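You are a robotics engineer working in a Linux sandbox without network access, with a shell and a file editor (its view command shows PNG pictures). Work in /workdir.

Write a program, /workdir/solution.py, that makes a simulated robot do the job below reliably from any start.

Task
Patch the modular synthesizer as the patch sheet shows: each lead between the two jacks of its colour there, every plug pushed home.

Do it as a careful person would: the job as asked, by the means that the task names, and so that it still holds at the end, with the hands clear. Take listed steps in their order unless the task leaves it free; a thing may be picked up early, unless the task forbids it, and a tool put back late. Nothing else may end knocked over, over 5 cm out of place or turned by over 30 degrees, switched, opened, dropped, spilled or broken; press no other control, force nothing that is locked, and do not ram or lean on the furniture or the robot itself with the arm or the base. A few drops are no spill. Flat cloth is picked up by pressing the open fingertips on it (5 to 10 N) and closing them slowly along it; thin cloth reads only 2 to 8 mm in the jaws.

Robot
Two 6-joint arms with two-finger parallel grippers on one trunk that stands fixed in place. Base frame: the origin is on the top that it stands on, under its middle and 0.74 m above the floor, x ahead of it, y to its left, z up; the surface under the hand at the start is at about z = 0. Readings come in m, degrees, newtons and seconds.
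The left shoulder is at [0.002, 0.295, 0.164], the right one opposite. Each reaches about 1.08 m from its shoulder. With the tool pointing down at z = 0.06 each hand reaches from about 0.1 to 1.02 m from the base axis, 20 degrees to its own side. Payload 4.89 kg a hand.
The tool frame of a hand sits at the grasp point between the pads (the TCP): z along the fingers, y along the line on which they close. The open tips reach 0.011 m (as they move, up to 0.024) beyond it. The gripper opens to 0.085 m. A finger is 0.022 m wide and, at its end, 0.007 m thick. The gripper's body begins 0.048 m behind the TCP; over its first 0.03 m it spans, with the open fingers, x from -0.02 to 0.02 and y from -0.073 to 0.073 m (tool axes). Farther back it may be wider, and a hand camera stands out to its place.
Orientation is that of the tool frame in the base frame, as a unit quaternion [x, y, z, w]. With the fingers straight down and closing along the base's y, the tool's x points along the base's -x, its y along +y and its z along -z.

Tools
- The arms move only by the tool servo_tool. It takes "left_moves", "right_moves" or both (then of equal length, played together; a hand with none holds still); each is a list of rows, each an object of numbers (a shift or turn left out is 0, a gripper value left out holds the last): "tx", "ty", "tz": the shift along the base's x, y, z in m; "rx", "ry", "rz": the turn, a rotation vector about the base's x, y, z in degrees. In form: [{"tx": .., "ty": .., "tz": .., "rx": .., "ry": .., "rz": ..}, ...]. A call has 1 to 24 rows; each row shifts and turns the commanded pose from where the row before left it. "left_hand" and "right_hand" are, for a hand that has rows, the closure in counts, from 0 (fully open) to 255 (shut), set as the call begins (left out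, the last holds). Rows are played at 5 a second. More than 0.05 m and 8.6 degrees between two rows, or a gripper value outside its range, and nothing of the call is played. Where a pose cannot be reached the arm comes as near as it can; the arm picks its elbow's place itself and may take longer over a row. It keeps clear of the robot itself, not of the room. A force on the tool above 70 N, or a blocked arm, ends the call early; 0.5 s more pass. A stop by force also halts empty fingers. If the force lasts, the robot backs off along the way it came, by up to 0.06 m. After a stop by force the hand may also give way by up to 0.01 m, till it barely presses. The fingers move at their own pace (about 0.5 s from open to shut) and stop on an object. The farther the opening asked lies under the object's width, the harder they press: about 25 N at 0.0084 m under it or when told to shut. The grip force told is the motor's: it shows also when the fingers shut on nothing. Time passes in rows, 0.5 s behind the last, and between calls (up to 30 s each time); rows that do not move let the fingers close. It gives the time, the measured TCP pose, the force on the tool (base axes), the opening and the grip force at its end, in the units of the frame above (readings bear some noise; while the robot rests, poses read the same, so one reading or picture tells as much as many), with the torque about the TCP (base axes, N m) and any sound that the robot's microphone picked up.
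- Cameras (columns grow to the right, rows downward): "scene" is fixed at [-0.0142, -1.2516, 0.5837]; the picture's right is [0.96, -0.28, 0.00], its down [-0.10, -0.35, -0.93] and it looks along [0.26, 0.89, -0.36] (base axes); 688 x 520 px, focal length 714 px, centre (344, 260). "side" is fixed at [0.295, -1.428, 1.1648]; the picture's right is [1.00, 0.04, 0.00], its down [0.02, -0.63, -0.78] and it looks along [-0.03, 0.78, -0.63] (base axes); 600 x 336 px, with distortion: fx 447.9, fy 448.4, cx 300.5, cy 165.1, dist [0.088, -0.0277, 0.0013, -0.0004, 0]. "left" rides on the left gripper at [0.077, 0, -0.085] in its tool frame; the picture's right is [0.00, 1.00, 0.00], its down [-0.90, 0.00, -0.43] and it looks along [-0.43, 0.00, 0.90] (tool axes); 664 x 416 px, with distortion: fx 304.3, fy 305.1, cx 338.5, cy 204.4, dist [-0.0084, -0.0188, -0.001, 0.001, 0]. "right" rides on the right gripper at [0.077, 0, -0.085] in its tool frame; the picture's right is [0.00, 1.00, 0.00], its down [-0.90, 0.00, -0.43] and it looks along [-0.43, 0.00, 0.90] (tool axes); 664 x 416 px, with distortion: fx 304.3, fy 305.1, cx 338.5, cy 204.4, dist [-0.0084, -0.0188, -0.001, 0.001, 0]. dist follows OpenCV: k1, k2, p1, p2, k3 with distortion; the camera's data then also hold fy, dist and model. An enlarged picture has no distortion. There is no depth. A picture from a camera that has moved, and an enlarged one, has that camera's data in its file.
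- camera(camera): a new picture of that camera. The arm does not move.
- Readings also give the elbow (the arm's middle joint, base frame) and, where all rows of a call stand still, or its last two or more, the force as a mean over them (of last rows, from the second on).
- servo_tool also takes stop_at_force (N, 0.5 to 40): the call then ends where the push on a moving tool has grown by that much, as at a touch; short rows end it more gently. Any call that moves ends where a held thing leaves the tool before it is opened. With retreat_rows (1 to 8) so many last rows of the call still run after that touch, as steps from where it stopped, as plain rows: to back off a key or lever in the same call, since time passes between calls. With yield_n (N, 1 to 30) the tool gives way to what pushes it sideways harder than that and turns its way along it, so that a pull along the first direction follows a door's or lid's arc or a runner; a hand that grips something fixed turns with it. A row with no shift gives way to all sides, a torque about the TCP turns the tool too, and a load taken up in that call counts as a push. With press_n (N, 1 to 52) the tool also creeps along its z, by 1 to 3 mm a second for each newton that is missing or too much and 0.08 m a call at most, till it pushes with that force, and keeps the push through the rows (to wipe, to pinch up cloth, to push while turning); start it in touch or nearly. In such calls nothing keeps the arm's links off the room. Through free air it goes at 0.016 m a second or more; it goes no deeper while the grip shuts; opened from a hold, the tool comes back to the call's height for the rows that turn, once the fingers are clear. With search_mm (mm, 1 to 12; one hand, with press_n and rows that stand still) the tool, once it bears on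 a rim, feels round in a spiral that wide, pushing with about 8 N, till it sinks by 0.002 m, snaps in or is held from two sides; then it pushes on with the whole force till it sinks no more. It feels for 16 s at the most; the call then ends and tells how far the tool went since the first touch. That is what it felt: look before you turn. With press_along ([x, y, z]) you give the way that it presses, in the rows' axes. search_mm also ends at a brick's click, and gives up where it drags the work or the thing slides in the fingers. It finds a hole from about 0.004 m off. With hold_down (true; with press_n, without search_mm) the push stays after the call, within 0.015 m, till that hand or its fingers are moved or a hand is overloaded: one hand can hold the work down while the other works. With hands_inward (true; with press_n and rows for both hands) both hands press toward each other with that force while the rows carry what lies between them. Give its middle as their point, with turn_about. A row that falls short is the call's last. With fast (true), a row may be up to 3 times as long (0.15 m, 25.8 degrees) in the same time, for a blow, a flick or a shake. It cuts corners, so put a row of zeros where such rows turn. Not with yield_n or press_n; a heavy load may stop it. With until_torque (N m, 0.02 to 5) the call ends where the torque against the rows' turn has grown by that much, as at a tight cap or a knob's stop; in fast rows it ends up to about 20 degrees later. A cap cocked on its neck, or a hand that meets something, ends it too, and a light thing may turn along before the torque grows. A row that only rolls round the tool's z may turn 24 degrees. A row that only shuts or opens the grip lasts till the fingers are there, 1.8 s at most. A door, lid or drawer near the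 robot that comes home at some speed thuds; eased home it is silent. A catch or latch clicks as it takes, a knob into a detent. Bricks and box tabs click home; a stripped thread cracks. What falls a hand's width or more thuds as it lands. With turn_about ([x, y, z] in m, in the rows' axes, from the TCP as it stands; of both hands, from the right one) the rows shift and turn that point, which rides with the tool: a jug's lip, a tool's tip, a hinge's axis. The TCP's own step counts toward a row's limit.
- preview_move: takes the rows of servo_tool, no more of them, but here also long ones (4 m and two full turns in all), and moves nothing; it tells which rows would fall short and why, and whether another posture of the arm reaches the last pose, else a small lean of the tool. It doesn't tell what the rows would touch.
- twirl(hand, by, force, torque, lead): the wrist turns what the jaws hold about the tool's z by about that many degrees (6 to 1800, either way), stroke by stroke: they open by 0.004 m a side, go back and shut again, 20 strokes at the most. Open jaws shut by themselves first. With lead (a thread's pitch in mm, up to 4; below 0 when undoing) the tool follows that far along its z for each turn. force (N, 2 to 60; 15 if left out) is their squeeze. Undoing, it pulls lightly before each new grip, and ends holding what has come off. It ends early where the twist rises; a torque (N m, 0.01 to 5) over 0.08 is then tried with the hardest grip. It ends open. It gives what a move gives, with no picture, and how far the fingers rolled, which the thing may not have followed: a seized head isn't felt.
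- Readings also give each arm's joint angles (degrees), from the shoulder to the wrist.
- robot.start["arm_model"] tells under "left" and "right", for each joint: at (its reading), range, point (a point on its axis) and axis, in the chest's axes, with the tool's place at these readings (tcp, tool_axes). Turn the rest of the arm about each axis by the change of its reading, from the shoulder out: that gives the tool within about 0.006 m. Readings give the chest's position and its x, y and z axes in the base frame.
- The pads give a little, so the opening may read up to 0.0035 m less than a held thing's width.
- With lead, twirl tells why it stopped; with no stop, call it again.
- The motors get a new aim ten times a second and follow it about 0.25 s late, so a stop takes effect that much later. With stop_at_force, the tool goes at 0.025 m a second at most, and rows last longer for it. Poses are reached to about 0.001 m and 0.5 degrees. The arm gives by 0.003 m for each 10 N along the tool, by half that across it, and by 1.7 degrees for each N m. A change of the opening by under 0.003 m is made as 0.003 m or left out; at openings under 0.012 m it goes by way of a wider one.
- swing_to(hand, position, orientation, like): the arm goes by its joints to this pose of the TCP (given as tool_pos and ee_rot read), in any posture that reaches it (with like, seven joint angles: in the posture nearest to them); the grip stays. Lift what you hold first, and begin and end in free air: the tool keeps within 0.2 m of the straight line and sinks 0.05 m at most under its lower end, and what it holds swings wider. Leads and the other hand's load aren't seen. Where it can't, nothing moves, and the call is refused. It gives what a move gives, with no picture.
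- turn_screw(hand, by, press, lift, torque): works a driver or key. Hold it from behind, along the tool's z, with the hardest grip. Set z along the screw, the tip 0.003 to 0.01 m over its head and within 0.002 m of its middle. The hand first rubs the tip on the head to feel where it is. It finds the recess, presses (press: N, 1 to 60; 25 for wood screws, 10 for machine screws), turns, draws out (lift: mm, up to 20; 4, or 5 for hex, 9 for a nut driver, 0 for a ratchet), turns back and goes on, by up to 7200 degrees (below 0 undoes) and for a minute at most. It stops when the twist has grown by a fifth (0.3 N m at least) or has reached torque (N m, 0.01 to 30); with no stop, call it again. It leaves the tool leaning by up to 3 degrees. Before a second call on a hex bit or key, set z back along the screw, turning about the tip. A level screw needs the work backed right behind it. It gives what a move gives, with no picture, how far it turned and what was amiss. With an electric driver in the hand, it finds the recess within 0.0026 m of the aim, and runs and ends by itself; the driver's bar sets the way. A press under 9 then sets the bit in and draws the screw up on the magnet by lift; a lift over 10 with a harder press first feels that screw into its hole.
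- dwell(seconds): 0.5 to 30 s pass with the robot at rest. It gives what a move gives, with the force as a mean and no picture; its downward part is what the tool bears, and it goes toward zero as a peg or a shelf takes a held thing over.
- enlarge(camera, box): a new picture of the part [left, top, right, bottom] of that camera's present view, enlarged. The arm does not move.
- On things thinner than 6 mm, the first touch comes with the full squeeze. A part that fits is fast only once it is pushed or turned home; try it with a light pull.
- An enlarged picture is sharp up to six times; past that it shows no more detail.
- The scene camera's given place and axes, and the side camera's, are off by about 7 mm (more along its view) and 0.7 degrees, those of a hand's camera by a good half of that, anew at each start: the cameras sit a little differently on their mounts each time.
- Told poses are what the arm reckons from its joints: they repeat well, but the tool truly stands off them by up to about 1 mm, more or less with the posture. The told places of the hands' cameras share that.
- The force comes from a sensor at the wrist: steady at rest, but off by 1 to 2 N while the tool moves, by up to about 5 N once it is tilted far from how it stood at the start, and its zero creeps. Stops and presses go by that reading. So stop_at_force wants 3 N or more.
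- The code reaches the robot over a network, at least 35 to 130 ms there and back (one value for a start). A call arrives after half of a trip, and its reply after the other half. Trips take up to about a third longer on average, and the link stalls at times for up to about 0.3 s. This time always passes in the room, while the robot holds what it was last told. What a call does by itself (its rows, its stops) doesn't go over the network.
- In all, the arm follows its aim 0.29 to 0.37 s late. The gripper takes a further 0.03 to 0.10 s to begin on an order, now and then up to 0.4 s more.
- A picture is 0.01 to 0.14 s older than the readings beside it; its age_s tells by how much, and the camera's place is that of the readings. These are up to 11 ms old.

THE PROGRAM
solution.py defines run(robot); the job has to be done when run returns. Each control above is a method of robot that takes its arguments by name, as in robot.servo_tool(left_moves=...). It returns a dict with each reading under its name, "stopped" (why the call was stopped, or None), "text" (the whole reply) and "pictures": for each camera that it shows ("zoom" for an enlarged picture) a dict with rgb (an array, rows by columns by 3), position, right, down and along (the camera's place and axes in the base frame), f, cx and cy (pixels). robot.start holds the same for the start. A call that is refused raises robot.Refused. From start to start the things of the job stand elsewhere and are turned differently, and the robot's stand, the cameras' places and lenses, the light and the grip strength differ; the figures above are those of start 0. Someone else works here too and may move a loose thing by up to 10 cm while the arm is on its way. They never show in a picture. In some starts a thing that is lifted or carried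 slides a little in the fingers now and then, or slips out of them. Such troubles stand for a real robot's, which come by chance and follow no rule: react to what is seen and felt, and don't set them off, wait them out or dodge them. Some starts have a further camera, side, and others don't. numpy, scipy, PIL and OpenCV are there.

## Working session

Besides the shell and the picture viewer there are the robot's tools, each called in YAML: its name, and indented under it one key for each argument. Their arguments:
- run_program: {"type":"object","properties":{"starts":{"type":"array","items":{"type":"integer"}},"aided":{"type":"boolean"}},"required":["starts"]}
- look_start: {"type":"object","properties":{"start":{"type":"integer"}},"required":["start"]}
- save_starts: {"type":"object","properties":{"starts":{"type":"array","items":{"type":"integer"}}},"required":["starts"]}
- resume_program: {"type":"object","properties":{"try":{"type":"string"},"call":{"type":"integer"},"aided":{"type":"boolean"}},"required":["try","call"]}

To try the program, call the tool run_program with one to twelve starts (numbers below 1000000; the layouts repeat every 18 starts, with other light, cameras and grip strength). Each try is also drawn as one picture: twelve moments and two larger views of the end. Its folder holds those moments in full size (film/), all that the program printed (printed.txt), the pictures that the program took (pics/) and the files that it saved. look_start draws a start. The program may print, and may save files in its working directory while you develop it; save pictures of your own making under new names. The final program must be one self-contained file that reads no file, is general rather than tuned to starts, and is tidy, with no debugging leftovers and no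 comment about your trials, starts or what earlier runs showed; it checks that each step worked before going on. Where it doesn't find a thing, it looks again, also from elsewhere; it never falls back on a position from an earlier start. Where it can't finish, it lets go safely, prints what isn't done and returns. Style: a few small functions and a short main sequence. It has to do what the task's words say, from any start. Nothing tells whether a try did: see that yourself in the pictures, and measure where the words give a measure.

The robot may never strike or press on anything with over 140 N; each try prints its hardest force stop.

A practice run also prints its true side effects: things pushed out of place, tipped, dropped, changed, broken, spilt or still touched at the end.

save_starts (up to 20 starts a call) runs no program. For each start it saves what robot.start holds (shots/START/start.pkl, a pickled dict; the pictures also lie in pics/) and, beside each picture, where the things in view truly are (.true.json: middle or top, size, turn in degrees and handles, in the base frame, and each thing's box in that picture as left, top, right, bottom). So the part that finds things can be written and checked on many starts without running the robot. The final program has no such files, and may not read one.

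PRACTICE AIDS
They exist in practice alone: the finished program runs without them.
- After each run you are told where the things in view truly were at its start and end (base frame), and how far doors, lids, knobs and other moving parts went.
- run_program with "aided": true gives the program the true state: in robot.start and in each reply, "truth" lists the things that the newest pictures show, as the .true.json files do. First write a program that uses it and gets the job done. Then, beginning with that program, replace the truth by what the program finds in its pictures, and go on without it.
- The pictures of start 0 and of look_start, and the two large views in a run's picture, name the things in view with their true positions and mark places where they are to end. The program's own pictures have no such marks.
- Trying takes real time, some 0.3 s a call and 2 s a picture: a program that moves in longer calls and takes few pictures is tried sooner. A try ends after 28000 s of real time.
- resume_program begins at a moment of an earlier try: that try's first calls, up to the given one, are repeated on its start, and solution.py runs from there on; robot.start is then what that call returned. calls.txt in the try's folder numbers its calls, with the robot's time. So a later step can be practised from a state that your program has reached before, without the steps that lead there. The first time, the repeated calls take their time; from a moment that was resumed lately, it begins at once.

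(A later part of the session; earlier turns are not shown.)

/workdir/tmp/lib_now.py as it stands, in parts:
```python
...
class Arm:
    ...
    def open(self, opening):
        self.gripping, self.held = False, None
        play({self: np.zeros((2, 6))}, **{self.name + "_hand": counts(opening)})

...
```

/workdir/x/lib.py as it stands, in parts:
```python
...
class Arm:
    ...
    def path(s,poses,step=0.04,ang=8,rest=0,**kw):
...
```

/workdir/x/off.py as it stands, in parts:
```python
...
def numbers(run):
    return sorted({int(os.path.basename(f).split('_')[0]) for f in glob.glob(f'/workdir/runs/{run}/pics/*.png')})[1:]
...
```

```bash
cd /workdir && sed -n 1130,1720p solution.py
```

```text
def plan_pick(arms, plugs):
    """An arm, a plug, poses and an opening that will do, if possible with the cord away from the camera."""
    for way, lean, plug, opening in itertools.product((1, -1), (0, 15, -15, 30, -30), plugs, (0.024, 0.018)):
        poses = from_above(plug, lean, way)
        for arm in sorted(arms, key=lambda arm: -arm.side * plug.face[1]):
            if arm.can_come(poses + [shifted(poses[-1], 0.2 * UP)], opening, other=arm_rods(-arm.side, PARKED, 0.0)):
                return arm, plug, poses, opening
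    return None


def still_there(arm, colour, plug):
    """Whether the plug is seen where it lay, or else is hidden from here."""
    middle = plug.face - BARREL / 2 * plug.axis
    places = lattice(middle - (0.012, 0.012, 0), middle + (0.012, 0.012, 0), 0.001)
    view = arm.view(corners(places) * 2.5 - 1.5 * middle)
    again = find_plugs([view], colour, places, plug.axis[None], np.array([0.003, 0.003, 0.0001]), 0.5)
    sight = np.linspace(view.eye, [plug.face + 0.004 * UP, middle + 0.004 * UP], 40).reshape(-1, 3)
    barrel = np.linspace(plug.face, plug.face - BARREL * plug.axis, 20)
    covered = sum(view.sample(barrel, view.mask(other, middle)).mean() for other in HUES if other != colour)
    return (any(length(p.face - plug.face) < 0.006 for p in again)
            or covered > 0.3 or solid_gap(sight, 0.005, arm.room.hard) < 0)


def pick_up(arms, room, colour):
    """Finds the lead and lifts it by one of its plugs."""
    plans = (plan_pick(arms, lying_plugs(arm, colour, near)) for near, arm in rough_places(arms, room, colour))
    plan = next(filter(None, plans), None)
    if plan is None:
        raise Trouble(f"no {colour} plug is seen where it can be taken")
    arm, plug, (above, near, grasp), opening = plan
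    arm.other.park()
    arm.travel(inverse(arm.side, above), opening)
    arm.go(near, pace=0.7)
    if not still_there(arm, colour, plug):
        raise Trouble(f"the {colour} plug no longer lies where it did")
    arm.go(drawn_back(grasp, 0.014))
    arm.creep(grasp, 7)
    arm.grip()
    if not 0.006 < arm.opening < 0.0135:
        arm.open(opening)
        raise Trouble(f"the {colour} plug was not caught")


# ---------------------------------------------------------------- from hand to hand

HIGH, HANG, LOW = 0.44, 0.225, 0.16


def outward(arm, degrees=50):
    """The heading toward the arm's own side, that many degrees round from straight ahead."""
    return np.radians(degrees) * arm.side


def station(room, height):
    """Where leads are handed over: between the arms, in front of the synthesizer."""
    x, y, _ = room.panel.middle
    return np.array([np.clip(x - 0.1, 0.2, 0.25), 0.3 * y, height])


def station_pose(arm, height, aside, degrees=50):
    return holding(arm.held or BY_BARREL, station(arm.room, height) + aside * arm.side * Y, outward(arm, degrees))


def check_hold(arm, colour, least=-0.0006, most=0.0124):
    """Sees how far the plug's face is ahead of the fingers; returns whether it can be set in as it is."""
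    held, arm.held = arm.held, None
    if held and 0.009 < arm.opening < 0.013:
        plug = in_room(arm.pose, held)
        view = arm.view([plug.face + 0.022 * plug.axis, plug.face - 0.026 * plug.axis])
        slide = slide_of(view, colour, plug)
        if slide is not None and least < (held.face - PAD_CORNER) @ held.axis + slide < most:
            arm.held = Plug(held.face + slide * held.axis, held.axis)
            arm.tip = (pin_tip(view, in_room(arm.pose, arm.held)) - arm.pose[0]) @ arm.pose[1]
    return arm.held is not None


def hanging_plug(arm, colour, near, reach, distance, turns):
    """The plug that hangs within reach of a place, seen from that distance and those sides; or None."""
    places = lattice(near - reach, near + reach + (0, 0, 0.02), 0.003)
    opening, views = min(2 * reach, 0.08), []
    for degrees in turns:
        heading = outward(arm, degrees)
        joints = arm.posture(holding(BY_BARREL, near + distance * level(heading), heading), opening, True)
        if joints is not None and len(views) < 2:
            arm.travel(joints, opening)
            views.append(arm.view([near - (reach + 0.005) * UP, near + (reach + 0.035) * UP]))
    plugs = find_plugs(views, colour, places, pointing([-90, -80, -68, -55], 12)) if len(views) == 2 else []
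    return plugs[0] if plugs else None


def find_hanging(arm, colour):
    """The plug that hangs from the other hand, brought to the station if it hangs far from there."""
    holder, middle = arm.other, station(arm.room, HIGH - HANG) - 0.01 * X
    for rise in (0.0, -0.04, 0.06, 0.0):
        plug = hanging_plug(arm, colour, middle + rise * UP, 0.09, 0.13, (30, 65, 45, 80, 15))
        if plug:
            off = middle - (0.01, 0, 0.015) - plug.face
            if length(off) < 0.04 or not holder.can_follow([holder.pose, shifted(holder.pose, off)], 0.012):
                return plug
            holder.go(shifted(holder.pose, off), pace=0.3)
            return Plug(plug.face + off, plug.axis)
    raise Trouble(f"the {colour} plug is not seen hanging")


def toward_hanging(arm, plug, degrees, held):
    """Poses that bring the hand from that side to hold a hanging plug so, if need be righting it; or None."""
    heading = outward(arm, degrees)
    aside = level(heading + np.pi / 2)
    for share in (0.0, 0.6):
        axis = unit(plug.axis - share * (plug.axis @ aside) * aside)
        grasp = holding(held, plug.face + BARREL / 2 * (axis - plug.axis), heading, axis)
        poses = [shifted(grasp, 0.04 * level(heading)), grasp]
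        if arm.can_follow(poses[::-1] + poses[1:], 0.045):
            return poses
    return None


def catch(arm, colour, plug, degrees, held):
    """Closes the hand on a hanging plug, coming from that side; returns whether it sits well."""
    plug = hanging_plug(arm, colour, plug.face, 0.02, 0.05, degrees + np.array([22, -20, 10, -35, 0, 35]))
    poses = plug and toward_hanging(arm, plug, degrees, held)
    if not poses or not arm.can_follow([arm.pose, poses[0]], 0.04):
        return False
    arm.go(*poses, pace=0.4)
    taken = in_hand(arm.pose, plug)
    arm.grip()
    arm.held = Plug(taken.face * (1, 0, 1), unit(taken.axis * (1, 0, 1)))
    if not check_hold(arm, colour, 0.0024, 0.0074):
        arm.open(0.04)
        arm.go(shifted(poses[1], 0.06 * level(outward(arm, degrees))), pace=0.3)
    return arm.holds


def take_hanging(arm, colour, held):
    """Tries to take the hanging plug so; where its cord is in the way, with one hand or both turned otherwise."""
    holder, tried = arm.other, []
    sides = (95, 70, 50, 30, 120, 10) if holder.held else (50, 30, 95, 10, 70, 120)
    for turned, tries in ((50, 2), (10, 1), (80, 1)):
        holder.lift(HIGH + 0.01)
        holder.travel(holder.posture(station_pose(holder, HIGH, 0.04, turned), 0.012))
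        for _ in range(tries):
            plug = find_hanging(arm, colour)
            free = [side for side in sides if toward_hanging(arm, plug, side, held)]
            if free:
                side = min(free, key=lambda side: sum(max(0, 40 - abs(side + turned - last)) for last in tried))
                tried.append(side + turned)
                if catch(arm, colour, plug, side, held):
                    return True
        arm.park()
    return False


def both_free(paths):
    """Whether the two arms can go through their poses together."""
    legs = {arm: list(zip([arm.pose] + poses, poses)) for arm, poses in paths.items()}
    for leg, share in itertools.product(range(min(map(len, legs.values()))), np.linspace(1, 0.1, 10)):
        joints = {arm: inverse(arm.side, part_way(*legs[arm][leg], share)) for arm in paths}
        if any(posture is None for posture in joints.values()) or any(
                arm.gap(joints[arm], 0.012, other=arm_rods(-arm.side, joints[arm.other], 0.012)) < 0 for arm in paths):
            return False
    return True


def pass_on(giver):
    """Lets the plug in this hand hang from the other hand."""
    keeper, middle = giver.other, HIGH - HANG / 2
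    direct = {keeper: [station_pose(keeper, middle, 0.06), station_pose(keeper, HIGH, 0.04)],
              giver: [station_pose(giver, middle, 0.06), station_pose(giver, HIGH - 0.2, 0.04)]}
    detours = ({arm: [station_pose(arm, LOW + high, aside), *poses] for arm, poses in direct.items()}
               for high, aside in itertools.product((0.04, 0.08), (0.07, 0.1)))
    paths = next(filter(both_free, itertools.chain([direct], detours)), None)
    if paths is None:
        raise Trouble("the two arms have no free way")
    glide(paths, 0.6)
    giver.open(0.04)
    giver.go(shifted(giver.pose, 0.12 * level(outward(giver))))


def hand_over(arms, colour):
    """Lets a plug hang that is not yet held pin down, and takes it so."""
    if all(arm.holds for arm in arms):
        for arm in arms:
            arm.lift(LOW + 0.03)
        pass_on(next(arm for arm in arms if not arm.held))
    holder = next(arm for arm in arms if arm.holds)
    if not any(take_hanging(holder.other, colour, held) for held in (BY_BARREL, BY_BARREL_WIDE)):
        raise Trouble(f"the hanging {colour} plug was not caught well")
    check_hold(holder, colour)


# ---------------------------------------------------------------- into the jacks

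HOVER, BEHIND, STIFFNESS = 0.11, 0.007, 3000
DETOURS = np.array([(0, 0, 0), (0.05, 0, 0.02), (0, -0.06, 0.02), (0.05, -0.06, 0.04), (0.09, -0.04, 0.04),
                    (0, 0, 0.06)])

# Work goes from left to right, so the hands come from the front and from the right, where no leads are yet.
HEADINGS = {1: (180, 195, 165, 150, 210, 135, 120, 105, 90, 75, 60, 45, 30, 15),
            -1: (105, 120, 90, 135, 75, 150, 60, 165, 180, 195, 45, 210, 30, 15)}


def has_room(arm, jack, heading, held, **which):
    """Whether the hand can set a plug into this jack from that heading, push it home and leave."""
    place = arm.room.jack(jack)
    hover, set_in = (holding(held, place + rise * UP, heading) for rise in (HOVER, 0.001))
    behind = holding(held, place - BEHIND * level(heading) + PIN * UP, heading)
    over, home = (holding(BY_SHOULDER, place + rise * UP, heading) for rise in (0.007, 0.0))
    return (arm.can_follow([behind, set_in, behind, hover], 0.011, but=jack, **which)
            and arm.can_follow([over, set_in, drawn_back(set_in, 0.05)], 0.018, but=jack, **which)
            and arm.can_follow([over, home, drawn_back(home, 0.05)], 0.018, but=jack, **which))


def headings(arm, jack, held=BY_BARREL, cords=(True, False), **which):
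    """The headings that leave the hand room at this jack; first those that keep it off the cords, too."""
    for clear, degrees in itertools.product(cords, HEADINGS[arm.side]):
        if has_room(arm, jack, outward(arm, degrees), held, cords=clear, **which):
            yield outward(arm, degrees)


def can_serve(arm, jack):
    return next(headings(arm, jack, cords=[True], other=arm_rods(-arm.side, PARKED, 0.0)), None) is not None


def waiting_poses(arm, jack, heading):
    """Where a hand may hold its plug, with the cord well clear of the other hand at this jack and heading."""
    place = np.r_[arm.room.jack(jack)[:2], LOW]
    for degrees, aside, ahead in itertools.product((75, 50, 100, 125, 30), (0.13, 0.16, 0.09),
                                                   (-0.09, -0.11, -0.05, -0.02, 0.01, 0.05)):
        offset = ahead * X + aside * arm.side * Y
        pose = holding(arm.held or BY_BARREL, place + offset, outward(arm, degrees))
        joints = inverse(arm.side, pose)
        if joints is not None and angle(offset, level(heading)) > 75:
            yield pose, arm_rods(arm.side, joints, 0.012)


def by_way_of(start, goal, detour):
    return [start, shifted(part_way(start, goal, 0.5), detour), goal]


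def approach(first, jack):
    """Takes one hand over its jack, and the other along to where it can wait."""
    second, place = first.other, first.room.jack(jack)
    for arm in (first, second):
        arm.lift(LOW + 0.03)
    for heading in headings(first, jack, first.held, other=arm_rods(second.side, PARKED, 0.0)):
        for wait, rods in waiting_poses(second, jack, heading):
            goals = {first: holding(first.held, place + HOVER * UP, heading), second: wait}
            for detour in DETOURS if has_room(first, jack, heading, first.held, other=rods) else []:
                paths = {arm: by_way_of(station_pose(arm, LOW + 0.04, 0.07), goal, detour * (1, first.side, 1))
                         for arm, goal in goals.items()}
                if both_free(paths):
                    return glide(paths, 0.6)
    first.held = None
    raise Trouble(f"the hands have no room at jack {jack}")


def ways_to_jack(arm, jack):
    """The headings from which the held plug can be brought over a jack and set in, each with the way there."""
    for heading in headings(arm, jack, arm.held):
        hover = holding(arm.held, arm.room.jack(jack) + HOVER * UP, heading)
        ways = (by_way_of(arm.pose, hover, detour * (1, arm.side, 1)) for detour in DETOURS)
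        for way in itertools.islice((way for way in ways if arm.can_follow(way, 0.011)), 1):
            yield heading, way


def sweep_way(arm, jack, heading):
    """How far the pin may be drawn from behind a jack toward the hand, as a shift."""
    room, start = arm.room, arm.room.jack(jack) - BEHIND * level(heading)
    for shift in np.outer((0.033, 0.025, 0.016), level(heading)):
        pin = np.linspace(start, start + shift, 12) + 0.004 * UP
        if (solid_gap(pin, 0.0035, room.hard) > 0 and rod_gaps(pin, room.plug_rods()).min() > RADIUS + 0.002
                and arm.can_follow([holding(arm.held, end + PIN * UP, heading) for end in pin[::11]], 0.011)):
            return shift
    return np.zeros(3)


def clear_jack(arm, jack, heading):
    """Where a cord lies so close to a jack that the plug would pinch it, draws it away with the pin."""
    place, hover, colours = arm.room.jack(jack), arm.pose, set(arm.room.plugged.values())
    spots = lattice(place - (0.006, 0.006, -0.002), place + (0.006, 0.006, 0.012), 0.001)
    spots = spots[np.linalg.norm((spots - place)[:, :2], axis=1) < RADIUS + 0.001]
    behind = holding(arm.held, place - BEHIND * level(heading) + PIN * UP, heading)
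    for _ in range(3 if colours else 0):
        above = arm.view(place + 2 * (spots - place))
        if not cord_at([above], colours, spots):
            return
        arm.go(shifted(behind, 0.005 * UP), pace=0.3)
        if not cord_at([above, arm.view(place + 2 * (spots - place))], colours, spots):
            return
        arm.creep(shifted(behind, -0.006 * UP), 4)
        arm.go(shifted(arm.pose, 0.0012 * UP), pace=0.2)
        arm.creep(shifted(arm.pose, sweep_way(arm, jack, heading)), 5)
        arm.go(shifted(arm.pose, 0.03 * UP), hover, pace=0.3)


def take_aim(arm, jack, heading):
    """Stands the pin on the panel just behind the jack and looks; returns the pose that has it on the hole.

    There is none if the pin stands on a cord, or if the plug turns out to lean in the fingers, which is noted.
    """
    place = arm.room.jack(jack)
    behind = holding(arm.held, place - BEHIND * level(heading) + PIN * UP, heading)
    arm.go(shifted(behind, 0.005 * UP), pace=0.3)
    if not arm.creep(shifted(behind, -0.006 * UP), 4):
        return None
    arm.bear(-UP * np.clip(arm.pose[0][2] - behind[0][2] + 0.0015, 0.0015, 0.005))
    view, pose = arm.view([place + 0.016 * level(heading), place + 0.02 * UP]), arm.pose
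    arm.ease()
    tip, plug = view.on_level(pose[0] + pose[1] @ arm.tip, place[2]), in_room(pose, arm.held)
    lean = (tip - plug.face) @ level(heading)
    if pose[0][2] > behind[0][2] + 0.0025:
        return None
    if abs(lean) > 0.004:
        axis = unit(plug.axis * (PIN + BARREL / 2) + 0.8 * lean * level(heading))
        arm.held = in_hand(pose, Plug(plug.face + BARREL / 2 * (axis - plug.axis), axis))
        return None
    return shifted(pose, find_jack(view, arm.room, jack) - tip)


def sink(arm, top):
    """Pushes the pin down for as long as it goes in; returns how far the tool is below that height."""
    for _ in range(4):
        arm.creep(shifted(arm.pose, (top - 0.011 - arm.pose[0][2]) * UP), 8)
        depth = top - arm.pose[0][2]
        if not 0.0014 < depth < 0.0075:
            break
    return depth


def feel_in(arm, aim, heading):
    """Tries the pin at the aim and around it; returns whether it went in."""
    for along, across in ((0, 0), (1.5, 0), (-1.5, 0), (0, 1.2), (0, -1.2), (3, 0), (-3, 0), (4.5, 0)):
        over = shifted(aim, (along * level(heading) + across * level(heading + np.pi / 2) + 2 * UP) / 1000)
        arm.go(shifted(arm.pose, (over[0] - arm.pose[0])[2] * UP), over, pace=0.2)
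        if sink(arm, aim[0][2]) > 0.005:
            return True
    return False


def push_shoulder(arm, home, heading, proud):
    """Shuts the fingers over a plug's shoulder and pushes, rocking a tilted pin free; returns whether it is home.

    A plug that is not known to be proud also counts as home when its shoulder is felt low enough.
    """
    unloaded = arm.force
    arm.open(0.0)
    if arm.opening < 0.005:
        arm.open(0.018)
        arm.go(shifted(home, 0.004 * UP), pace=0.2)
        arm.open(0.0)
    if not 0.004 < arm.opening < 0.0095:
        return False
    arm.bear(home[0] - 0.004 * UP - arm.pose[0])
    done = arm.heard("snap") or not proud and arm.pose[0][2] < home[0][2] + 0.002
    for along, across in ((0, 0), (0, 0), (2, 0), (-2, 0), (0, 1.5), (0, -1.5), (4, 0), (-4, 0), (0, 0)):
        if not done:
            give = (arm.force - unloaded) * (1, 1, 0) / STIFFNESS
            arm.bear(give + (along * level(heading) + across * level(heading + np.pi / 2)) / 1000)
            done = arm.heard("snap")
    arm.ease()
    return done


def push_home(arm, jack, aim, heading):
    """Pushes a plug that is set in down by its barrel, and by its shoulder if it slips; then leaves it."""
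    arm.bear((aim[0] - arm.pose[0])[2] * UP - (PIN + 0.008) * UP)
    depth = aim[0][2] - arm.pose[0][2]
    arm.ease()
    arm.open(0.018)
    done = arm.heard("snap")
    if not done or depth < PIN - 0.0003:
        place, aside = arm.room.jack(jack), level(heading + np.pi / 2)
        home = holding(BY_SHOULDER, place + aside * ((arm.pose[0] - place) @ aside), heading)
        over = shifted(home, (0.005 if done else 0.009) * UP)
        arm.go(shifted(arm.pose, (over[0] - arm.pose[0])[2] * UP), over, pace=0.2)
        done = push_shoulder(arm, home, heading, not done) or done
    if done:
        arm.room.home.add(jack)
    arm.leave()


def plug_in(arm, jack, colour):
    """Sets the held plug into a jack, if need be from more than one side, and pushes it home."""
    place, tried = arm.room.jack(jack), []
    arm.heard("snap")
    for _ in range(4):
        arm.lift(holding(arm.held, place + HOVER * UP, 0.0)[0][2])
        free = list(itertools.islice(ways_to_jack(arm, jack), 4))
        if not free:
            break
        heading, way = min(free, key=lambda pair: sum(abs(pair[0] - last) < 0.4 for last in tried))
        tried.append(heading)
        glide({arm: way[1:]}, 0.5)
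        if not check_hold(arm, colour):
            break
        clear_jack(arm, jack, heading)
        aim = take_aim(arm, jack, heading)
        if aim and feel_in(arm, aim, heading):
            arm.room.note(jack, colour)
            return push_home(arm, jack, aim, heading)
    arm.held = None
    raise Trouble(f"the {colour} plug did not go into jack {jack}")


def reach_plug(arms, jack, held, rise):
    """Sets open fingers about a plug that stands so proud; returns the arm, its heading and whether it got there."""
    place = arms[0].room.jack(jack)
    free = sorted((arm for arm in arms if not arm.holds), key=lambda arm: -arm.side * place[1])
    for clear, arm in itertools.product((True, False), free):
        other, parked = arm.other, arm_rods(-arm.side, PARKED, 0.0)
        other.lift(LOW + 0.03)
        for heading in headings(arm, jack, cords=[clear], other=parked):
            grasp = holding(held, place + rise * UP, heading)
            poses = [shifted(drawn_back(grasp, 0.05), 0.1 * UP), drawn_back(grasp, 0.05), grasp]
            for wait, rods in waiting_poses(other, jack, heading) if other.holds else [(None, parked)]:
                if arm.can_come(poses, 0.018, but=jack, other=rods) and (
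                        not wait or other.can_follow([other.pose, wait], 0.012)):
                    other.go(wait) if wait else other.park()
                    arm.travel(inverse(arm.side, poses[0]), 0.018)
                    arm.go(poses[1], pace=0.3)
                    return arm, heading, not arm.creep(grasp, 8)
    raise Trouble(f"no hand has room at the plug in jack {jack}")


def unplug(arms, room, jack):
    """Pulls a plug out again, to begin anew with its lead."""
    arm, _, arrived = reach_plug(arms, jack, BY_BARREL, 0.003)
    colour = room.plugged[jack]
    arm.grip()
    if not 0.009 < arm.opening < 0.013:
        if arrived and not arm.holds:
            room.note(jack, None)
        arm.open(0.018)
        raise Trouble(f"the plug in jack {jack} was not caught")
    arm.creep(shifted(arm.pose, 0.02 * UP), 25)
    if not arm.holds:
        raise Trouble(f"the plug in jack {jack} did not come out")
    arm.heard("pop")
    room.note(jack, None)
    arm.held = BY_BARREL
    check_hold(arm, colour)


def push_again(arms, room, jack):
    """Pushes a proud plug home; pulls it out, to be set in anew, if it will not go."""
    for _ in range(2):
        arm, heading, _ = reach_plug(arms, jack, BY_SHOULDER, 0.009)
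        arm.heard("snap")
        if push_shoulder(arm, holding(BY_SHOULDER, room.jack(jack), heading), heading, False):
            room.home.add(jack)
            return arm.leave()
        arm.leave()
    unplug(arms, room, jack)
    raise Trouble(f"the plug in jack {jack} did not go home")


# ---------------------------------------------------------------- the whole job

def panel_views(arms, room):
    """Two pictures of the jacks from each arm, each with the panel as it is seen there."""
    target = room.panel.at((0, -0.022))
    for arm in arms:
        eyes = ((-0.16, -0.16, 0.19), (0, -0.18, 0.2), (-0.07, -0.16, 0.23), (-0.2, -0.09, 0.21), (0.04, -0.12, 0.25),
                (0, -0.1, 0.28))
        views = (arm.look(room.panel.at((u * arm.side, v)) + high * UP, target,
                          outline(room.panel.moved(target), (0.15, 0.04))) for u, v, high in eyes)
        for view in itertools.islice(filter(None, views), 2):
            score, seen = match_panel(view, [room.panel], 0.32, 0.142, 0.001)
            yield view, seen if score > 0.35 else room.panel


def examine(arms, room, witnesses):
    """Notes the plugs that are out of their jacks, and those that so many pictures show proud and none home."""
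    views = list(panel_views(arms, room))
    for jack, colour in room.plugged.items():
        slides = [slide_of(view, colour, Plug(seen.at(JACKS[jack]), -UP)) for view, seen in views]
        rises = [-slide for slide in slides if slide is not None and slide < 0.003]
        holes = sum(find_hole(view, seen.at(JACKS[jack]), 0.0015) is not None for view, seen in views)
        if holes > len(rises):
            room.note(jack, None)
        elif len(rises) >= witnesses and min(rises) > 0.0025:
            room.home.discard(jack)


def turns(arms, jacks):
    """Each arm with its jack, in the order of work: the front row first."""
    return sorted(zip(arms, jacks), key=lambda pair: pair[1])


def next_step(arms, room, colour, jacks):
    """Does what brings a lead one step nearer to being patched, whatever its state."""
    standing = [jack for jack in jacks if jack in room.plugged]
    ready = [arm for arm in arms if arm.held]
    if len(standing) == 2:
        for jack in set(jacks) - room.home:
            push_again(arms, room, jack)
    elif standing and ready:
        plug_in(ready[0], sum(jacks) - standing[0], colour)
    elif standing:
        unplug(arms, room, standing[0])
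    elif len(ready) == 2:
        approach(*turns(arms, jacks)[0])
        plug_in(*turns(arms, jacks)[0], colour)
    elif any(arm.holds for arm in arms):
        hand_over(arms, colour)
    else:
        pick_up(arms, room, colour)
    if not any(arm.holds for arm in arms) and any([arm.heard("pop") for arm in arms]):
        examine(arms, room, 1)


def lay_down(arm):
    """Lays the held lead out on the desk at the arm's own side, and lets go of it."""
    arm.lift(HIGH + 0.01)
    for drawn, x, y, degrees in itertools.product((0.2, 0.12), (0.2, 0.14, 0.28), (0.26, 0.33), (90, 45, 135)):
        place = np.array([x, arm.room.panel.middle[1] + y * arm.side, 0.0])
        way = [holding(BY_BARREL, place + share * drawn * X + high * UP, outward(arm, degrees))
               for share, high in ((0, 0.4), (0, 0.27), (0.6, 0.18), (1, 0.042), (1, 0.022))]
        if arm.can_come(way + [drawn_back(way[-1], 0.06)], 0.024):
            arm.travel(inverse(arm.side, way[0]))
            glide({arm: way[1:-1]}, 0.5)
            arm.creep(way[-1], 5)
            return arm.open(0.024)
    raise Trouble("there is no free place on the desk")


def clear_hands(arms, room, jacks):
    """Lets go of a lead safely and parks the arms."""
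    for arm in sorted(arms, key=lambda arm: arm.holds):
        if arm.holds and not arm.other.holds and not any(jack in room.plugged for jack in jacks):
            attempt(lay_down, arm)
        if arm.holds:
            attempt(arm.open, 0.024)
        attempt(arm.leave)


def patch_lead(arms, room, colour, jacks):
    """Works at one lead until it is patched or too much has gone wrong."""
    troubles = 0
    for _ in range(20):
        if room.home.issuperset(jacks) or troubles > 3:
            break
        if not attempt(next_step, arms, room, colour, jacks):
            troubles += 1
            for arm in arms:
                if not arm.holds:
                    attempt(arm.leave)
    clear_hands(arms, room, jacks)


def good_order(arms, room, patch):
    """The leads in an order that leaves the hands room at every jack, from left to right if that will do."""
    colours = sorted(patch, key=lambda colour: JACKS[patch[colour][1], 0])
    before = room.plugged

    @functools.lru_cache(maxsize=None)
    def order_after(done):
        if len(done) == len(colours):
            return []
        for colour in (colour for colour in colours if colour not in done):
            room.plugged, fits = {jack: other for other in done for jack in patch[other]}, True
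            for arm, jack in turns(arms, patch[colour]):
                fits = fits and can_serve(arm, jack)
                room.plugged[jack] = colour
            rest = order_after(done | {colour}) if fits else None
            if rest is not None:
                return [colour] + rest
        return None

    order = order_after(frozenset()) or colours
    room.plugged = before
    return order


def run(robot):
    arms, room = wake(robot)
    try:
        patch = survey(arms, room)
    except Trouble as trouble:
        return print(f"Nothing is patched: {trouble}.")
    left = good_order(arms, room, patch)
    for _ in range(3):
        for colour in left:
            patch_lead(arms, room, colour, patch[colour])
        attempt(examine, arms, room, 2)
        left = [colour for colour in good_order(arms, room, patch) if not room.home.issuperset(patch[colour])]
        if not left:
            break
    clear_hands(arms, room, [])
    print(f"Not patched: {', '.join(left)}." if left else "All leads are patched.")
```

```bash
cd /workdir && cat x/e44.py; cat x/e43.py 2>/dev/null | head -40; cat mk.sh; cat src/dev.py; cat runs/037_start140/printed.txt | head -60
```

```text
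def run(robot):
    arms, room = restore(robot); L, R = arms; robot = L.robot
    for j in PATCH['red']: room.note(j, 'red'); room.home.add(j)
    try:
        print(L.pose[0], L.joints, L.opening, R.joints)
        for d in ([0, 0, 0.02], [0.003, 0, 0.02], [0, -0.003, 0.02], [0.003, -0.003, 0.02], [0.006, 0, 0.02]):
            r = robot.preview_move(left_moves=[dict(zip(('tx', 'ty', 'tz'), d))] * 16); print(d, r['text'][:400])
        r = robot.servo_tool(left_moves=[{'tz': 0.02}] * 14); print([l for l in r['text'].splitlines() if 'left' in l])
    finally:
        dump(room)

def run(robot):
    arms, room = restore(robot); L, R = arms
    for c in ('red','blue','yellow','purple'):
        for j in PATCH[c]: room.note(j, c); room.home.add(j)
    G = globals()
    try:
        L.held = R.held = BY_BARREL
        check_hold(R, 'green')
        cj = clear_jack; G['clear_jack'] = lambda *a: None
        plug_in(L, 4, 'green')
        G['clear_jack'] = cj
        patch_lead(arms, room, 'green', PATCH['green'])
        say('=== orange')
        pick_up(arms, room, 'orange'); hand_over(arms, 'orange'); pass_on(next(a for a in arms if not a.held))
        clear_hands(arms, room, PATCH['orange']); snap('laid', ('scene', 'side'), 0.45)
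        th = take_hanging; G['take_hanging'] = lambda a, c, h: th(a, c, BY_BARREL_WIDE)
        patch_lead(arms, room, 'orange', PATCH['orange'])
    finally:
        dump(room)
#!/bin/bash
# usage: mk.sh [extra files]; builds solution.py from src parts + dev + extras
cd /workdir
cat src/[0-9]*.py > tmp/lib_now.py
cat src/[0-9]*.py "$@" > solution.py


# ================= dev only
import pickle, time, inspect
np.set_printoptions(precision=4, suppress=True, linewidth=200)
LOG = []
STATE = {}
LAST = {}
class Spy:
    def __init__(self, robot):
        self._r = robot; self.n = 0; self.Refused = robot.Refused; self.start = robot.start; LAST['robot'] = self
    def __getattr__(self, name):
        f = getattr(self._r, name)
        def call(**kw):
            self.n += 1
            r = f(**kw)
            LAST['truth'] = r.get('truth'); LAST['n'] = self.n; LAST['t'] = r.get('time_s', LAST.get('t'))
            extra = [l for l in r['text'].splitlines() if l.startswith('heard') or 'went since' in l]
            where = '/'.join([f.function for f in inspect.stack(0)[2:9] if f.function not in ('wrapped', 'glide', 'go', 'creep', '<lambda>')][:3])
            if r.get('stopped') and 'stop_at_force' not in kw or extra and extra != ['heard: snap']: say('  EVENT', where, (r.get('stopped') or '')[:150], extra)
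            elif extra: say('  snap', where)
            elif name == 'servo_tool' and 'stop_at_force' not in kw and max(length(r[s + '_ft_force']) for s in ('left', 'right')) > 7 and 'bear' not in where: say('  force', where, r['left_ft_force'], r['right_ft_force'])
            return r
        return call
TRACE = open('trace.txt', 'w')
def say(*a):
    line = ' '.join([f"[{LAST.get('n')} t{LAST.get('t')} p{len(LOG)}]", *map(str, a)]).replace('np.float64', '').replace('np.int64', '').replace('array', '')
    TRACE.write(line + '\n'); TRACE.flush()
def snap(tag, cams=('scene',), half=0.25):
    robot, room = LAST['robot'], LAST.get('room')
    if room is None or room.panel is None: return
    for cam in cams:
        if cam not in robot.start['pictures']: continue
        v = View(robot.start['pictures'][cam], np.zeros(6), np.zeros(2)); c = room.panel.at((0.0, -0.05)) + 0.14 * UP
        px = v.project(c); r = half * v.scale(c); h, w = v.rgb.shape[:2]
        box = [int(x) for x in (max(px[0] - r * 1.3, 0), max(px[1] - r, 0), min(px[0] + r * 1.3, w), min(px[1] + r, h))]
        z = robot.enlarge(camera=cam, box=box)['pictures']['zoom']
        LOG.append(dict(tag=tag, cam=cam, pic={k: x for k, x in z.items() if k != 'rgb'}, png=cv2.imencode('.jpg', cv2.resize(z['rgb'], (664, 416)))[1], truth=LAST.get('truth')))
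def _wrap():
    plain = Arm.view
    def view(self, around=None):
        v = plain(self, around); LAST['room'] = self.room
        tag = '/'.join([f.function for f in inspect.stack(0)[1:6] if f.function not in ('look', 'wrapped', '<lambda>', '<genexpr>')][:2])
        ok, jpg = cv2.imencode('.jpg', v.rgb, [cv2.IMWRITE_JPEG_QUALITY, 97, cv2.IMWRITE_JPEG_SAMPLING_FACTOR, cv2.IMWRITE_JPEG_SAMPLING_FACTOR_444])
        LOG.append(dict(tag=tag, cam=self.name, pic={k: x for k, x in v.picture.items() if k != 'rgb'}, png=jpg, mount=self.mount.copy(), white=self.white.copy(),
                        tool=self.pose, opening=self.opening, held=self.held and tuple(self.held), plugged=dict(self.room.plugged), truth=LAST.get('truth'), n=LAST.get('n'), t=LAST.get('t')))
        v.index = len(LOG) - 1
        return v
    Arm.view = view
    fp = find_plugs
    def find(views, colour, places, directions, *a, **k):
        r = fp(views, colour, places, directions, *a, **k)
        masks = [v.mask(colour, places.mean(0)) for v in views]
        sc = [float(likeness(views, masks, p.face[None], p.axis[None])[0]) for p in r]
        STATE.setdefault('finds', []).append(dict(views=[v.index for v in views], colour=colour, low=places.min(0), high=places.max(0), places=places if len(places) < 2000 else None, directions=directions, a=a, k=k, plugs=[tuple(p) for p in r], caller=inspect.stack(0)[1].function))
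        out = []
        for p, s in zip(r, sc):
            tr = [t['centre'] for t in (LOG[views[-1].index]['truth'] or []) if t['name'] == colour + ' plug']
            c = p.face - 0.0105 * p.axis
            err = min((np.array(t) - c for t in tr), key=length) * 1000 if tr else None
            out.append(f"{s:.2f} {p.face} {np.round(p.axis, 2)}" + (f" err {np.round(err, 1)}" if tr else ''))
        say(' find', inspect.stack(0)[1].function, colour, out)
        return r
    globals()['find_plugs'] = find
    def trace(name, after=None):
        f = globals().get(name)
        if f is None: return
        def wrapped(*a, **k):
            try:
                r = f(*a, **k)
            except Trouble as e:
                if not hasattr(e, 'told'):
                    e.told = True; say(name, 'TROUBLE', e); snap('trouble', ('scene', 'side'))
                raise
            if after is not False: say(name, *(after(r, *a) if after else ()))
            return r
        globals()[name] = wrapped
    def hold(r, arm, c, *a):
        h = arm.held
        tr = [np.array(t['centre']) for t in (LOG[-1]['truth'] or []) if t['name'] == c + ' plug']
        tr = [np.round((in_hand(arm.pose, Plug(t, UP)).face - (h or BY_BARREL).face + 0.0105 * SLANT) @ frame(SLANT, Y) * 1000, 1) for t in tr if length(t - arm.pose[0]) < 0.06]
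        return arm.name, r, round(arm.opening, 4), h and (np.round((h.face - BY_BARREL.face) @ SLANT * 1000, 1)), 'true-held(n,y,a)', tr
    trace('check_hold', hold)
    trace('plan_pick', lambda r, arms, plugs: (r and (r[0].name, r[1].face, np.round(r[2][-1][1].T @ r[1].axis, 2), r[3], 'chir', np.sign(r[0].side * sum(cross(r[1].axis, p.face - r[1].face)[2] for p in plugs))),))
    for name in ('pick_up', 'approach', 'pass_on', 'unplug', 'push_again', 'lay_down', 'plug_in'): trace(name)
    trace('attempt', False); trace('next_step', False); trace('still_there', lambda r, *a: (r,))
    trace('catch', lambda r, arm, c, p, d, h: (arm.name, c, d, 'ok' if r else 'MISS', 'wide' if h is BY_BARREL_WIDE else ''))
    trace('cord_at', lambda r, v, *a: (len(v), r)); trace('sweep_way', lambda r, *a: (r,))
    trace('feel_in', lambda r, arm, aim, h: (arm.name, round(np.degrees(h) * arm.side), 'ok' if r else 'MISS'))
    trace('find_hole', False)
    fh = find_hole
    def hole(v, p, reach):
        r = fh(v, p, reach)
        if reach > 0.003: say('find_hole', 'MISS' if r is None else np.round((r - p) * 1000, 1))
        return r
    globals()['find_hole'] = hole
    trace('find_jack', lambda r, v, room, j: ('MISS' if length(r - room.jack(j)) == 0 else np.round((r - room.jack(j)) * 1000, 1),))
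    trace('take_aim', lambda r, arm, jack, h: (jack, round(np.degrees(h) * arm.side), 'MISS' if r is None else np.round(np.array([level(h), level(h + np.pi / 2), UP]) @ (in_room(r, arm.held).face - arm.room.jack(jack) - PIN * UP) * 1000, 1),))
    trace('sink', lambda r, *a: (round(r * 1000, 1),))
    def heights(room):
        robot, found = LAST['robot'], {}
        v = View(robot.start['pictures']['scene'], np.zeros(6), np.zeros(2)); c = room.panel.at((0.0, -0.02)) + 0.02 * UP
        px = v.project(c); r = 0.075 * v.scale(c)
        robot.enlarge(camera='scene', box=[int(x) for x in (px[0] - r * 1.3, px[1] - r, px[0] + r * 1.3, px[1] + r)])
        for t in LAST.get('truth') or []:
            if t['name'].endswith(' plug'):
                d = np.linalg.norm(room.panel.at(JACKS)[:, :2] - t['centre'][:2], axis=1)
                if d.min() < 0.01 and t['centre'][2] < 0.08: found[int(d.argmin())] = round(t['centre'][2] * 1000)
        return 'z', {j: z for j, z in found.items() if z != 59}, 'unseen', [int(j) for j in room.plugged if j not in found]
    trace('push_home', lambda r, arm, jack, *a: (jack, 'ok' if jack in arm.room.home else 'MISS', *heights(arm.room)))
    trace('push_shoulder', lambda r, arm, *a: ('ok' if r else 'MISS', arm.opening))
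    ri = Arm.rise
    def rise(self, degrees):
        try: ri(self, degrees)
        except Trouble as e:
            say('rise TROUBLE', degrees, self.force, e); snap('trouble', ('scene', 'side')); raise
    Arm.rise = rise
    be = Arm.bear
    def bear(self, shift):
        be(self, shift); who = inspect.stack(0)[1].function
        if who != 'ease':
            h = unit(-self.pose[1][:, 2] * (1, 1, 0)); B = np.array([h, cross(UP, h), UP])
            say(' bear', who, np.round(B @ shift * 1000, 1), 'strain', np.round(B @ self.strain * 1000, 1), 'F', np.round(B @ self.force, 1), 'w', self.opening)
    Arm.bear = bear
    trace('survey', lambda r, arms, room: (r, room.panel.middle, room.sheet.middle)); trace('good_order', lambda r, *a: (r,))
    pv = panel_views
    def views(arms, room):
        LAST['views'] = list(pv(arms, room)); return LAST['views']
    globals()['panel_views'] = views
    ex = examine
    def exam(arms, room, *a):
        before, home = dict(room.plugged), set(room.home)
        ex(arms, room, *a)
        f = lambda s: '-' if s is None else f"{-s * 1000:.1f}"
        say('examine', 'same' if (before, home) == (room.plugged, room.home) else f'CHANGED {set(before) - set(room.plugged)} {home ^ room.home}',
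            *[f"{j}:" + ','.join(f(slide_of(v, c, Plug(s.at(JACKS[j]), -UP))) + ('o' if fh(v, s.at(JACKS[j]), 0.0015) is not None else '') for v, s in LAST['views']) for j, c in before.items()])
    globals()['examine'] = exam
    cr = Arm.creep
    def creep(self, pose, force):
        r = cr(self, pose, force)
        if inspect.stack(0)[1].function in ('push_home', 'pick_up', 'unplug', 'reach_plug'): say(' creep', self.name, r, 'rest mm', np.round((self.pose[0] - pose[0]) * 1000, 1), 'F', self.force, 'w', self.opening)
        return r
    Arm.creep = creep
    pl = patch_lead
    def lead(arms, room, *a):
        pl(arms, room, *a); attempt(examine, arms, room, 9)
    globals()['patch_lead'] = lead
    main = run
    def whole(robot):
        t = time.process_time()
        try: main(Spy(robot))
        finally: dump(LAST.get('room')); print('cpu', round(time.process_time() - t))
    globals()['run'] = whole
_wrap()
def plane_dict(p):
    return None if p is None else (p.middle, p.right, p.up)
def dump(room=None):
    if room is not None: STATE.update(panel=plane_dict(room.panel), sheet=plane_dict(room.sheet))
    pickle.dump(dict(log=LOG, **STATE), open('log.pkl', 'wb'))
[ 0.0767 -0.1624  0.0283] [ 69.4  23.9 117.8 150.9  76.8 -53.7] 0.0109 [-11.9 -30.2  95.2  65.3  90.1   0.2]
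[0, 0, 0.02] left hand would fall short: row 4, 5, 6, 7, 8, 9, 10, 11, 12, 13, 14, 15, 16 (row 4: the arm would meet the other arm; short by 0.016 m and 0.0 degrees; another posture of the arm reaches the last pose)
[0.003, 0, 0.02] every row is in reach
[0, -0.003, 0.02] left hand would fall short: row 3, 4, 5, 6, 7, 8, 9, 10, 11, 12, 13, 14, 15, 16 (row 3: the arm would meet the other arm; short by 0.02 m and 0.0 degrees; another posture of the arm reaches the last pose)
[0.003, -0.003, 0.02] left hand would fall short: row 3, 4, 5, 6, 7, 8, 9, 10, 11, 12, 13, 14, 15, 16 (row 3: the arm would meet the other arm; short by 0.02 m and 0.0 degrees; another posture of the arm reaches the last pose)
[0.006, 0, 0.02] every row is in reach
['left_tool_pos: [0.0769, -0.1624, 0.0918]', 'left_ee_rot: [0.875, 0.464, -0.125, 0.062]', 'left_ft_force: [0.0, -0.2, 0.0]', 'left_moment: [0.04, -0.02, -0.03]', 'left_grip_width: 0.0109', 'left_finger_force: 30.1', 'left_joint angles: [69.4, 16.9, 0.0, 115.1, 141.1, 76.8, -53.7]', 'left_elbow: [0.0973, 0.302, 0.571]', 'left hand out of reach, approached as far as the arm can: row 4 (row 4: the arm would meet the other arm; short by 0.016 m and 0.0 degrees)', "left joints allow a turn about the tool's z of: [20.0, 0.0]"]
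```

```bash
cd /workdir && cat runs/035_start140/printed.txt; cat runs/035_start133/printed.txt; cat x/state2.py; cat x/off.py
```

```text
Trouble: the left arm fell short.
Trouble: the left arm fell short.
Trouble: the left arm fell short.
Trouble: the left arm fell short.
Trouble: the left arm fell short.
Trouble: the hands have no room at jack 1.
Trouble: a move was stopped (stopped in row 11 (right hand): the held thing left the tool; the commanded pose is now the measured one).
Trouble: the hands have no room at jack 1.
Trouble: the hands have no room at jack 1.
Trouble: the hands have no room at jack 1.
Trouble: the hands have no room at jack 1.
All leads are patched.
Trouble: the plug in jack 4 did not go home.
Trouble: the plug in jack 4 did not go home.
Trouble: the plug in jack 4 did not go home.
Trouble: the plug in jack 4 did not go home.
Trouble: the orange plug did not go into jack 6.
Trouble: a move was stopped (stopped in row 4 (right hand): the force on the tool changed by as much as was asked; the commanded pose now lies on the row's line, as far along as the tool got).
Trouble: a move was stopped (stopped in row 11 (right hand): the force on the tool changed by as much as was asked; the commanded pose now lies on the row's line, as far along as the tool got).
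Trouble: a move was stopped (stopped in row 3 (right hand): the force on the tool changed by as much as was asked; the commanded pose now lies on the row's line, as far along as the tool got).
Trouble: the plug in jack 4 did not go home.
All leads are patched.
import sys; sys.path.insert(0,'/workdir/x')
from off import *
ns=numbers(sys.argv[1]); arms,room=world(sys.argv[1],ns[2:8],ns[8:14])
import base64
LET=base64.b64encode(cv2.imencode('.jpg',np.uint8(np.clip(room.lettering*127+128,0,255)),[cv2.IMWRITE_JPEG_QUALITY,80])[1]).decode()
pl=lambda p:[p.middle.tolist(),p.right.tolist(),p.up.tolist()]
S={a.name:(a.mount.tolist(),a.white.tolist()) for a in arms}
print(f'''
PATCH={{'red':[0,12],'yellow':[1,16],'orange':[6,19],'purple':[15,7],'blue':[2,14],'green':[4,18]}}
def restore(robot):
    robot=Spy(robot); room=Room()
    first=robot.dwell(seconds=0.5); pics={{n:robot.camera(camera=n)['pictures'][n] for n in ('left','right','scene')}}
    robot.start={{**first,'pictures':pics}}
    arms=[Arm(robot,s,room) for s in (1,-1)]
    arms[0].other,arms[1].other=arms[::-1]
    room.panel=Plane(*map(np.array,{pl(room.panel)})); room.sheet=Plane(*map(np.array,{pl(room.sheet)})); room.build()
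    import base64; room.lettering=(cv2.imdecode(np.frombuffer(base64.b64decode('{LET}'),np.uint8),0).astype(np.float32)-128)/127; LAST['room']=room
    S={S}
    for a in arms:
        a.mount,a.white=map(np.array,S[a.name]); a.gripping=0.002<a.opening<0.0125
    return arms,room
''')
import sys,glob,json,os,cv2,numpy as np
sys.path.insert(0,'/workdir/tmp'); 
from lib_now import *
np.set_printoptions(precision=4,suppress=True,linewidth=200)
def pic(run,n):
    f=glob.glob(f'/workdir/runs/{run}/pics/{n:03d}_*.png')[0]
    d=json.load(open(f[:-3]+'json')); d={k:(np.array(v) if isinstance(v,list) else v) for k,v in d.items()}
    d['rgb']=cv2.imread(f)[...,::-1].copy(); return d
def numbers(run):
    return sorted({int(os.path.basename(f).split('_')[0]) for f in glob.glob(f'/workdir/runs/{run}/pics/*.png')})[1:]
def tool(p):
    y=unit(p['right']); along=unit(p['along']); down=cross(along,y)
    a=unit([-0.43,0,0.9026]); local=np.column_stack([Y,cross(a,Y),a])
    axes=np.column_stack([y,down,along])@local.T
    return p['position']-axes@EYE,axes
def calib(run,panel0,left,right):
    sightings=[];white={}
    for side,ns in ((1,left),(-1,right)):
        hues=[]
        for n in ns:
            v=View(pic(run,n),np.zeros(6),np.zeros(2))
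            seen=match_panel(v,[panel0],0.33,0.15,0.001)[1]; rings=find_rings(v,seen)
            if len(rings[0])>=8: sightings.append((side,v,rings)); hues.append(print_hue(v,seen))
        white[side]=np.median(hues,0)
    panel,mounts=adjust(panel0,sightings)
    return panel,mounts,white,sightings
class Fake:
    class Refused(Exception): pass
    def __init__(s):
        s.start={}
        for n in ('left','right'):
            s.start.update({n+'_tool_pos':[0,0,0],n+'_ee_rot':[0,1,0,0],n+'_joint angles':np.insert(PARKED,2,0),n+'_grip_width':0.04,n+'_ft_force':[0,0,0]})
def put(arm,pose,opening):
    arm.pose=pose; arm.joints=inverse(arm.side,pose); arm.opening=opening; arm.rods=arm_rods(arm.side,arm.joints,round(opening,2))
def world(run,left,right):
    import pickle
    f=f'/workdir/tmp/cal_{run}.pkl'
    if not os.path.exists(f):
        ns=numbers(run)
        panel0=find_panel(View(pic(run,ns[0]),np.zeros(6),np.zeros(2)))[1]
        sheet=find_sheet(View(pic(run,ns[1]),np.zeros(6),np.zeros(2)),panel0)[1]
        panel,mounts,white,s=calib(run,panel0,left,right)
        pickle.dump((panel,mounts,white,sheet,read_lettering(s)),open(f,'wb'))
    panel,mounts,white,sheet,lettering=pickle.load(open(f,'rb'))
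    room=Room(); room.panel,room.sheet,room.lettering=panel,sheet,lettering; room.build()
    r=Fake(); arms=[Arm(r,s,room) for s in (1,-1)]; arms[0].other,arms[1].other=arms[::-1]
    for a in arms: a.mount,a.white=mounts[a.side],white[a.side]
    return arms,room
```

```bash
cd /workdir && cat x/raw.py; cat x/seq.py; python x/seq.py 035_start133 440 530 | head -120
```

```text
import sys,glob,cv2,numpy as np,os
run,cols,scale,lo,hi=sys.argv[1],int(sys.argv[2]),float(sys.argv[3]),int(sys.argv[4]),int(sys.argv[5])
fs=sorted((int(os.path.basename(f).split('_')[0]),f) for f in glob.glob(f'runs/{run}/pics/*.png'))
ims=[]
for n,f in fs:
    if lo<=n<=hi:
        im=cv2.resize(cv2.imread(f),(int(664*scale),int(416*scale)),interpolation=cv2.INTER_AREA)
        cv2.putText(im,str(n),(4,16),0,0.55,(0,255,255),2); ims.append(im)
while len(ims)%cols: ims.append(np.zeros_like(ims[0]))
cv2.imwrite('tmp/a.png',np.vstack([np.hstack(ims[i:i+cols]) for i in range(0,len(ims),cols)]))
print(len(ims))
import sys
L=[l.split() for l in open(f'/workdir/runs/{sys.argv[1]}/calls.txt')]
t=0;line=''
for n,tt,_,name in L:
    d=round(float(tt)-t,1); t=float(tt)
    if int(sys.argv[2])<=int(n)<=int(sys.argv[3]): line+=f' E{n}' if name[0] in 'ec' else f' {d}'
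print(line)
 1.7 1.3 E442 4.2 1.3 2.7 1.9 1.3 E448 2.5 E450 3.5 1.7 E453 2.8 E455 3.4 1.7 1.3 E459 E460 5.0 5.0 4.9 1.2 E465 E466 3.2 E468 2.3 1.1 5.5 1.7 2.6 E474 3.1 E476 2.3 1.1 5.5 1.7 2.5 E482 3.2 E484 2.3 1.1 5.5 1.7 2.5 3.1 2.2 1.3 E493 1.1 1.1 1.3 2.9 2.9 1.9 2.5 2.1 1.3 1.5 3.0 1.1 1.1 1.3 1.3 1.3 1.3 1.5 1.7 1.1 2.1 1.7 1.9 9.5 3.9 1.3 3.5 E521 E522 3.3 1.8 1.3 E526 1.3 1.1 1.3 3.1
```

```bash
cd /workdir && python - <<'E'
import sys; sys.path.insert(0,'x')
from off import *
run='035_start133'
ns=numbers(run)
L=[l.split() for l in open(f'/workdir/runs/{run}/calls.txt')]
E=[int(l[0]) for l in L if l[3][0] in 'ec']
m=dict(zip(E,ns))
print([(e,m[e]) for e in E if 455<=e<=530])
E
```

```text
[(455, 507), (459, 511), (460, 512), (465, 518), (466, 519), (468, 521), (474, 527), (476, 529), (482, 535), (484, 537), (493, 547), (521, 576), (522, 577), (526, 581)]
```

```bash
cd /workdir && python x/raw.py 035_start133 3 0.7 518 577
```

```text
12
```

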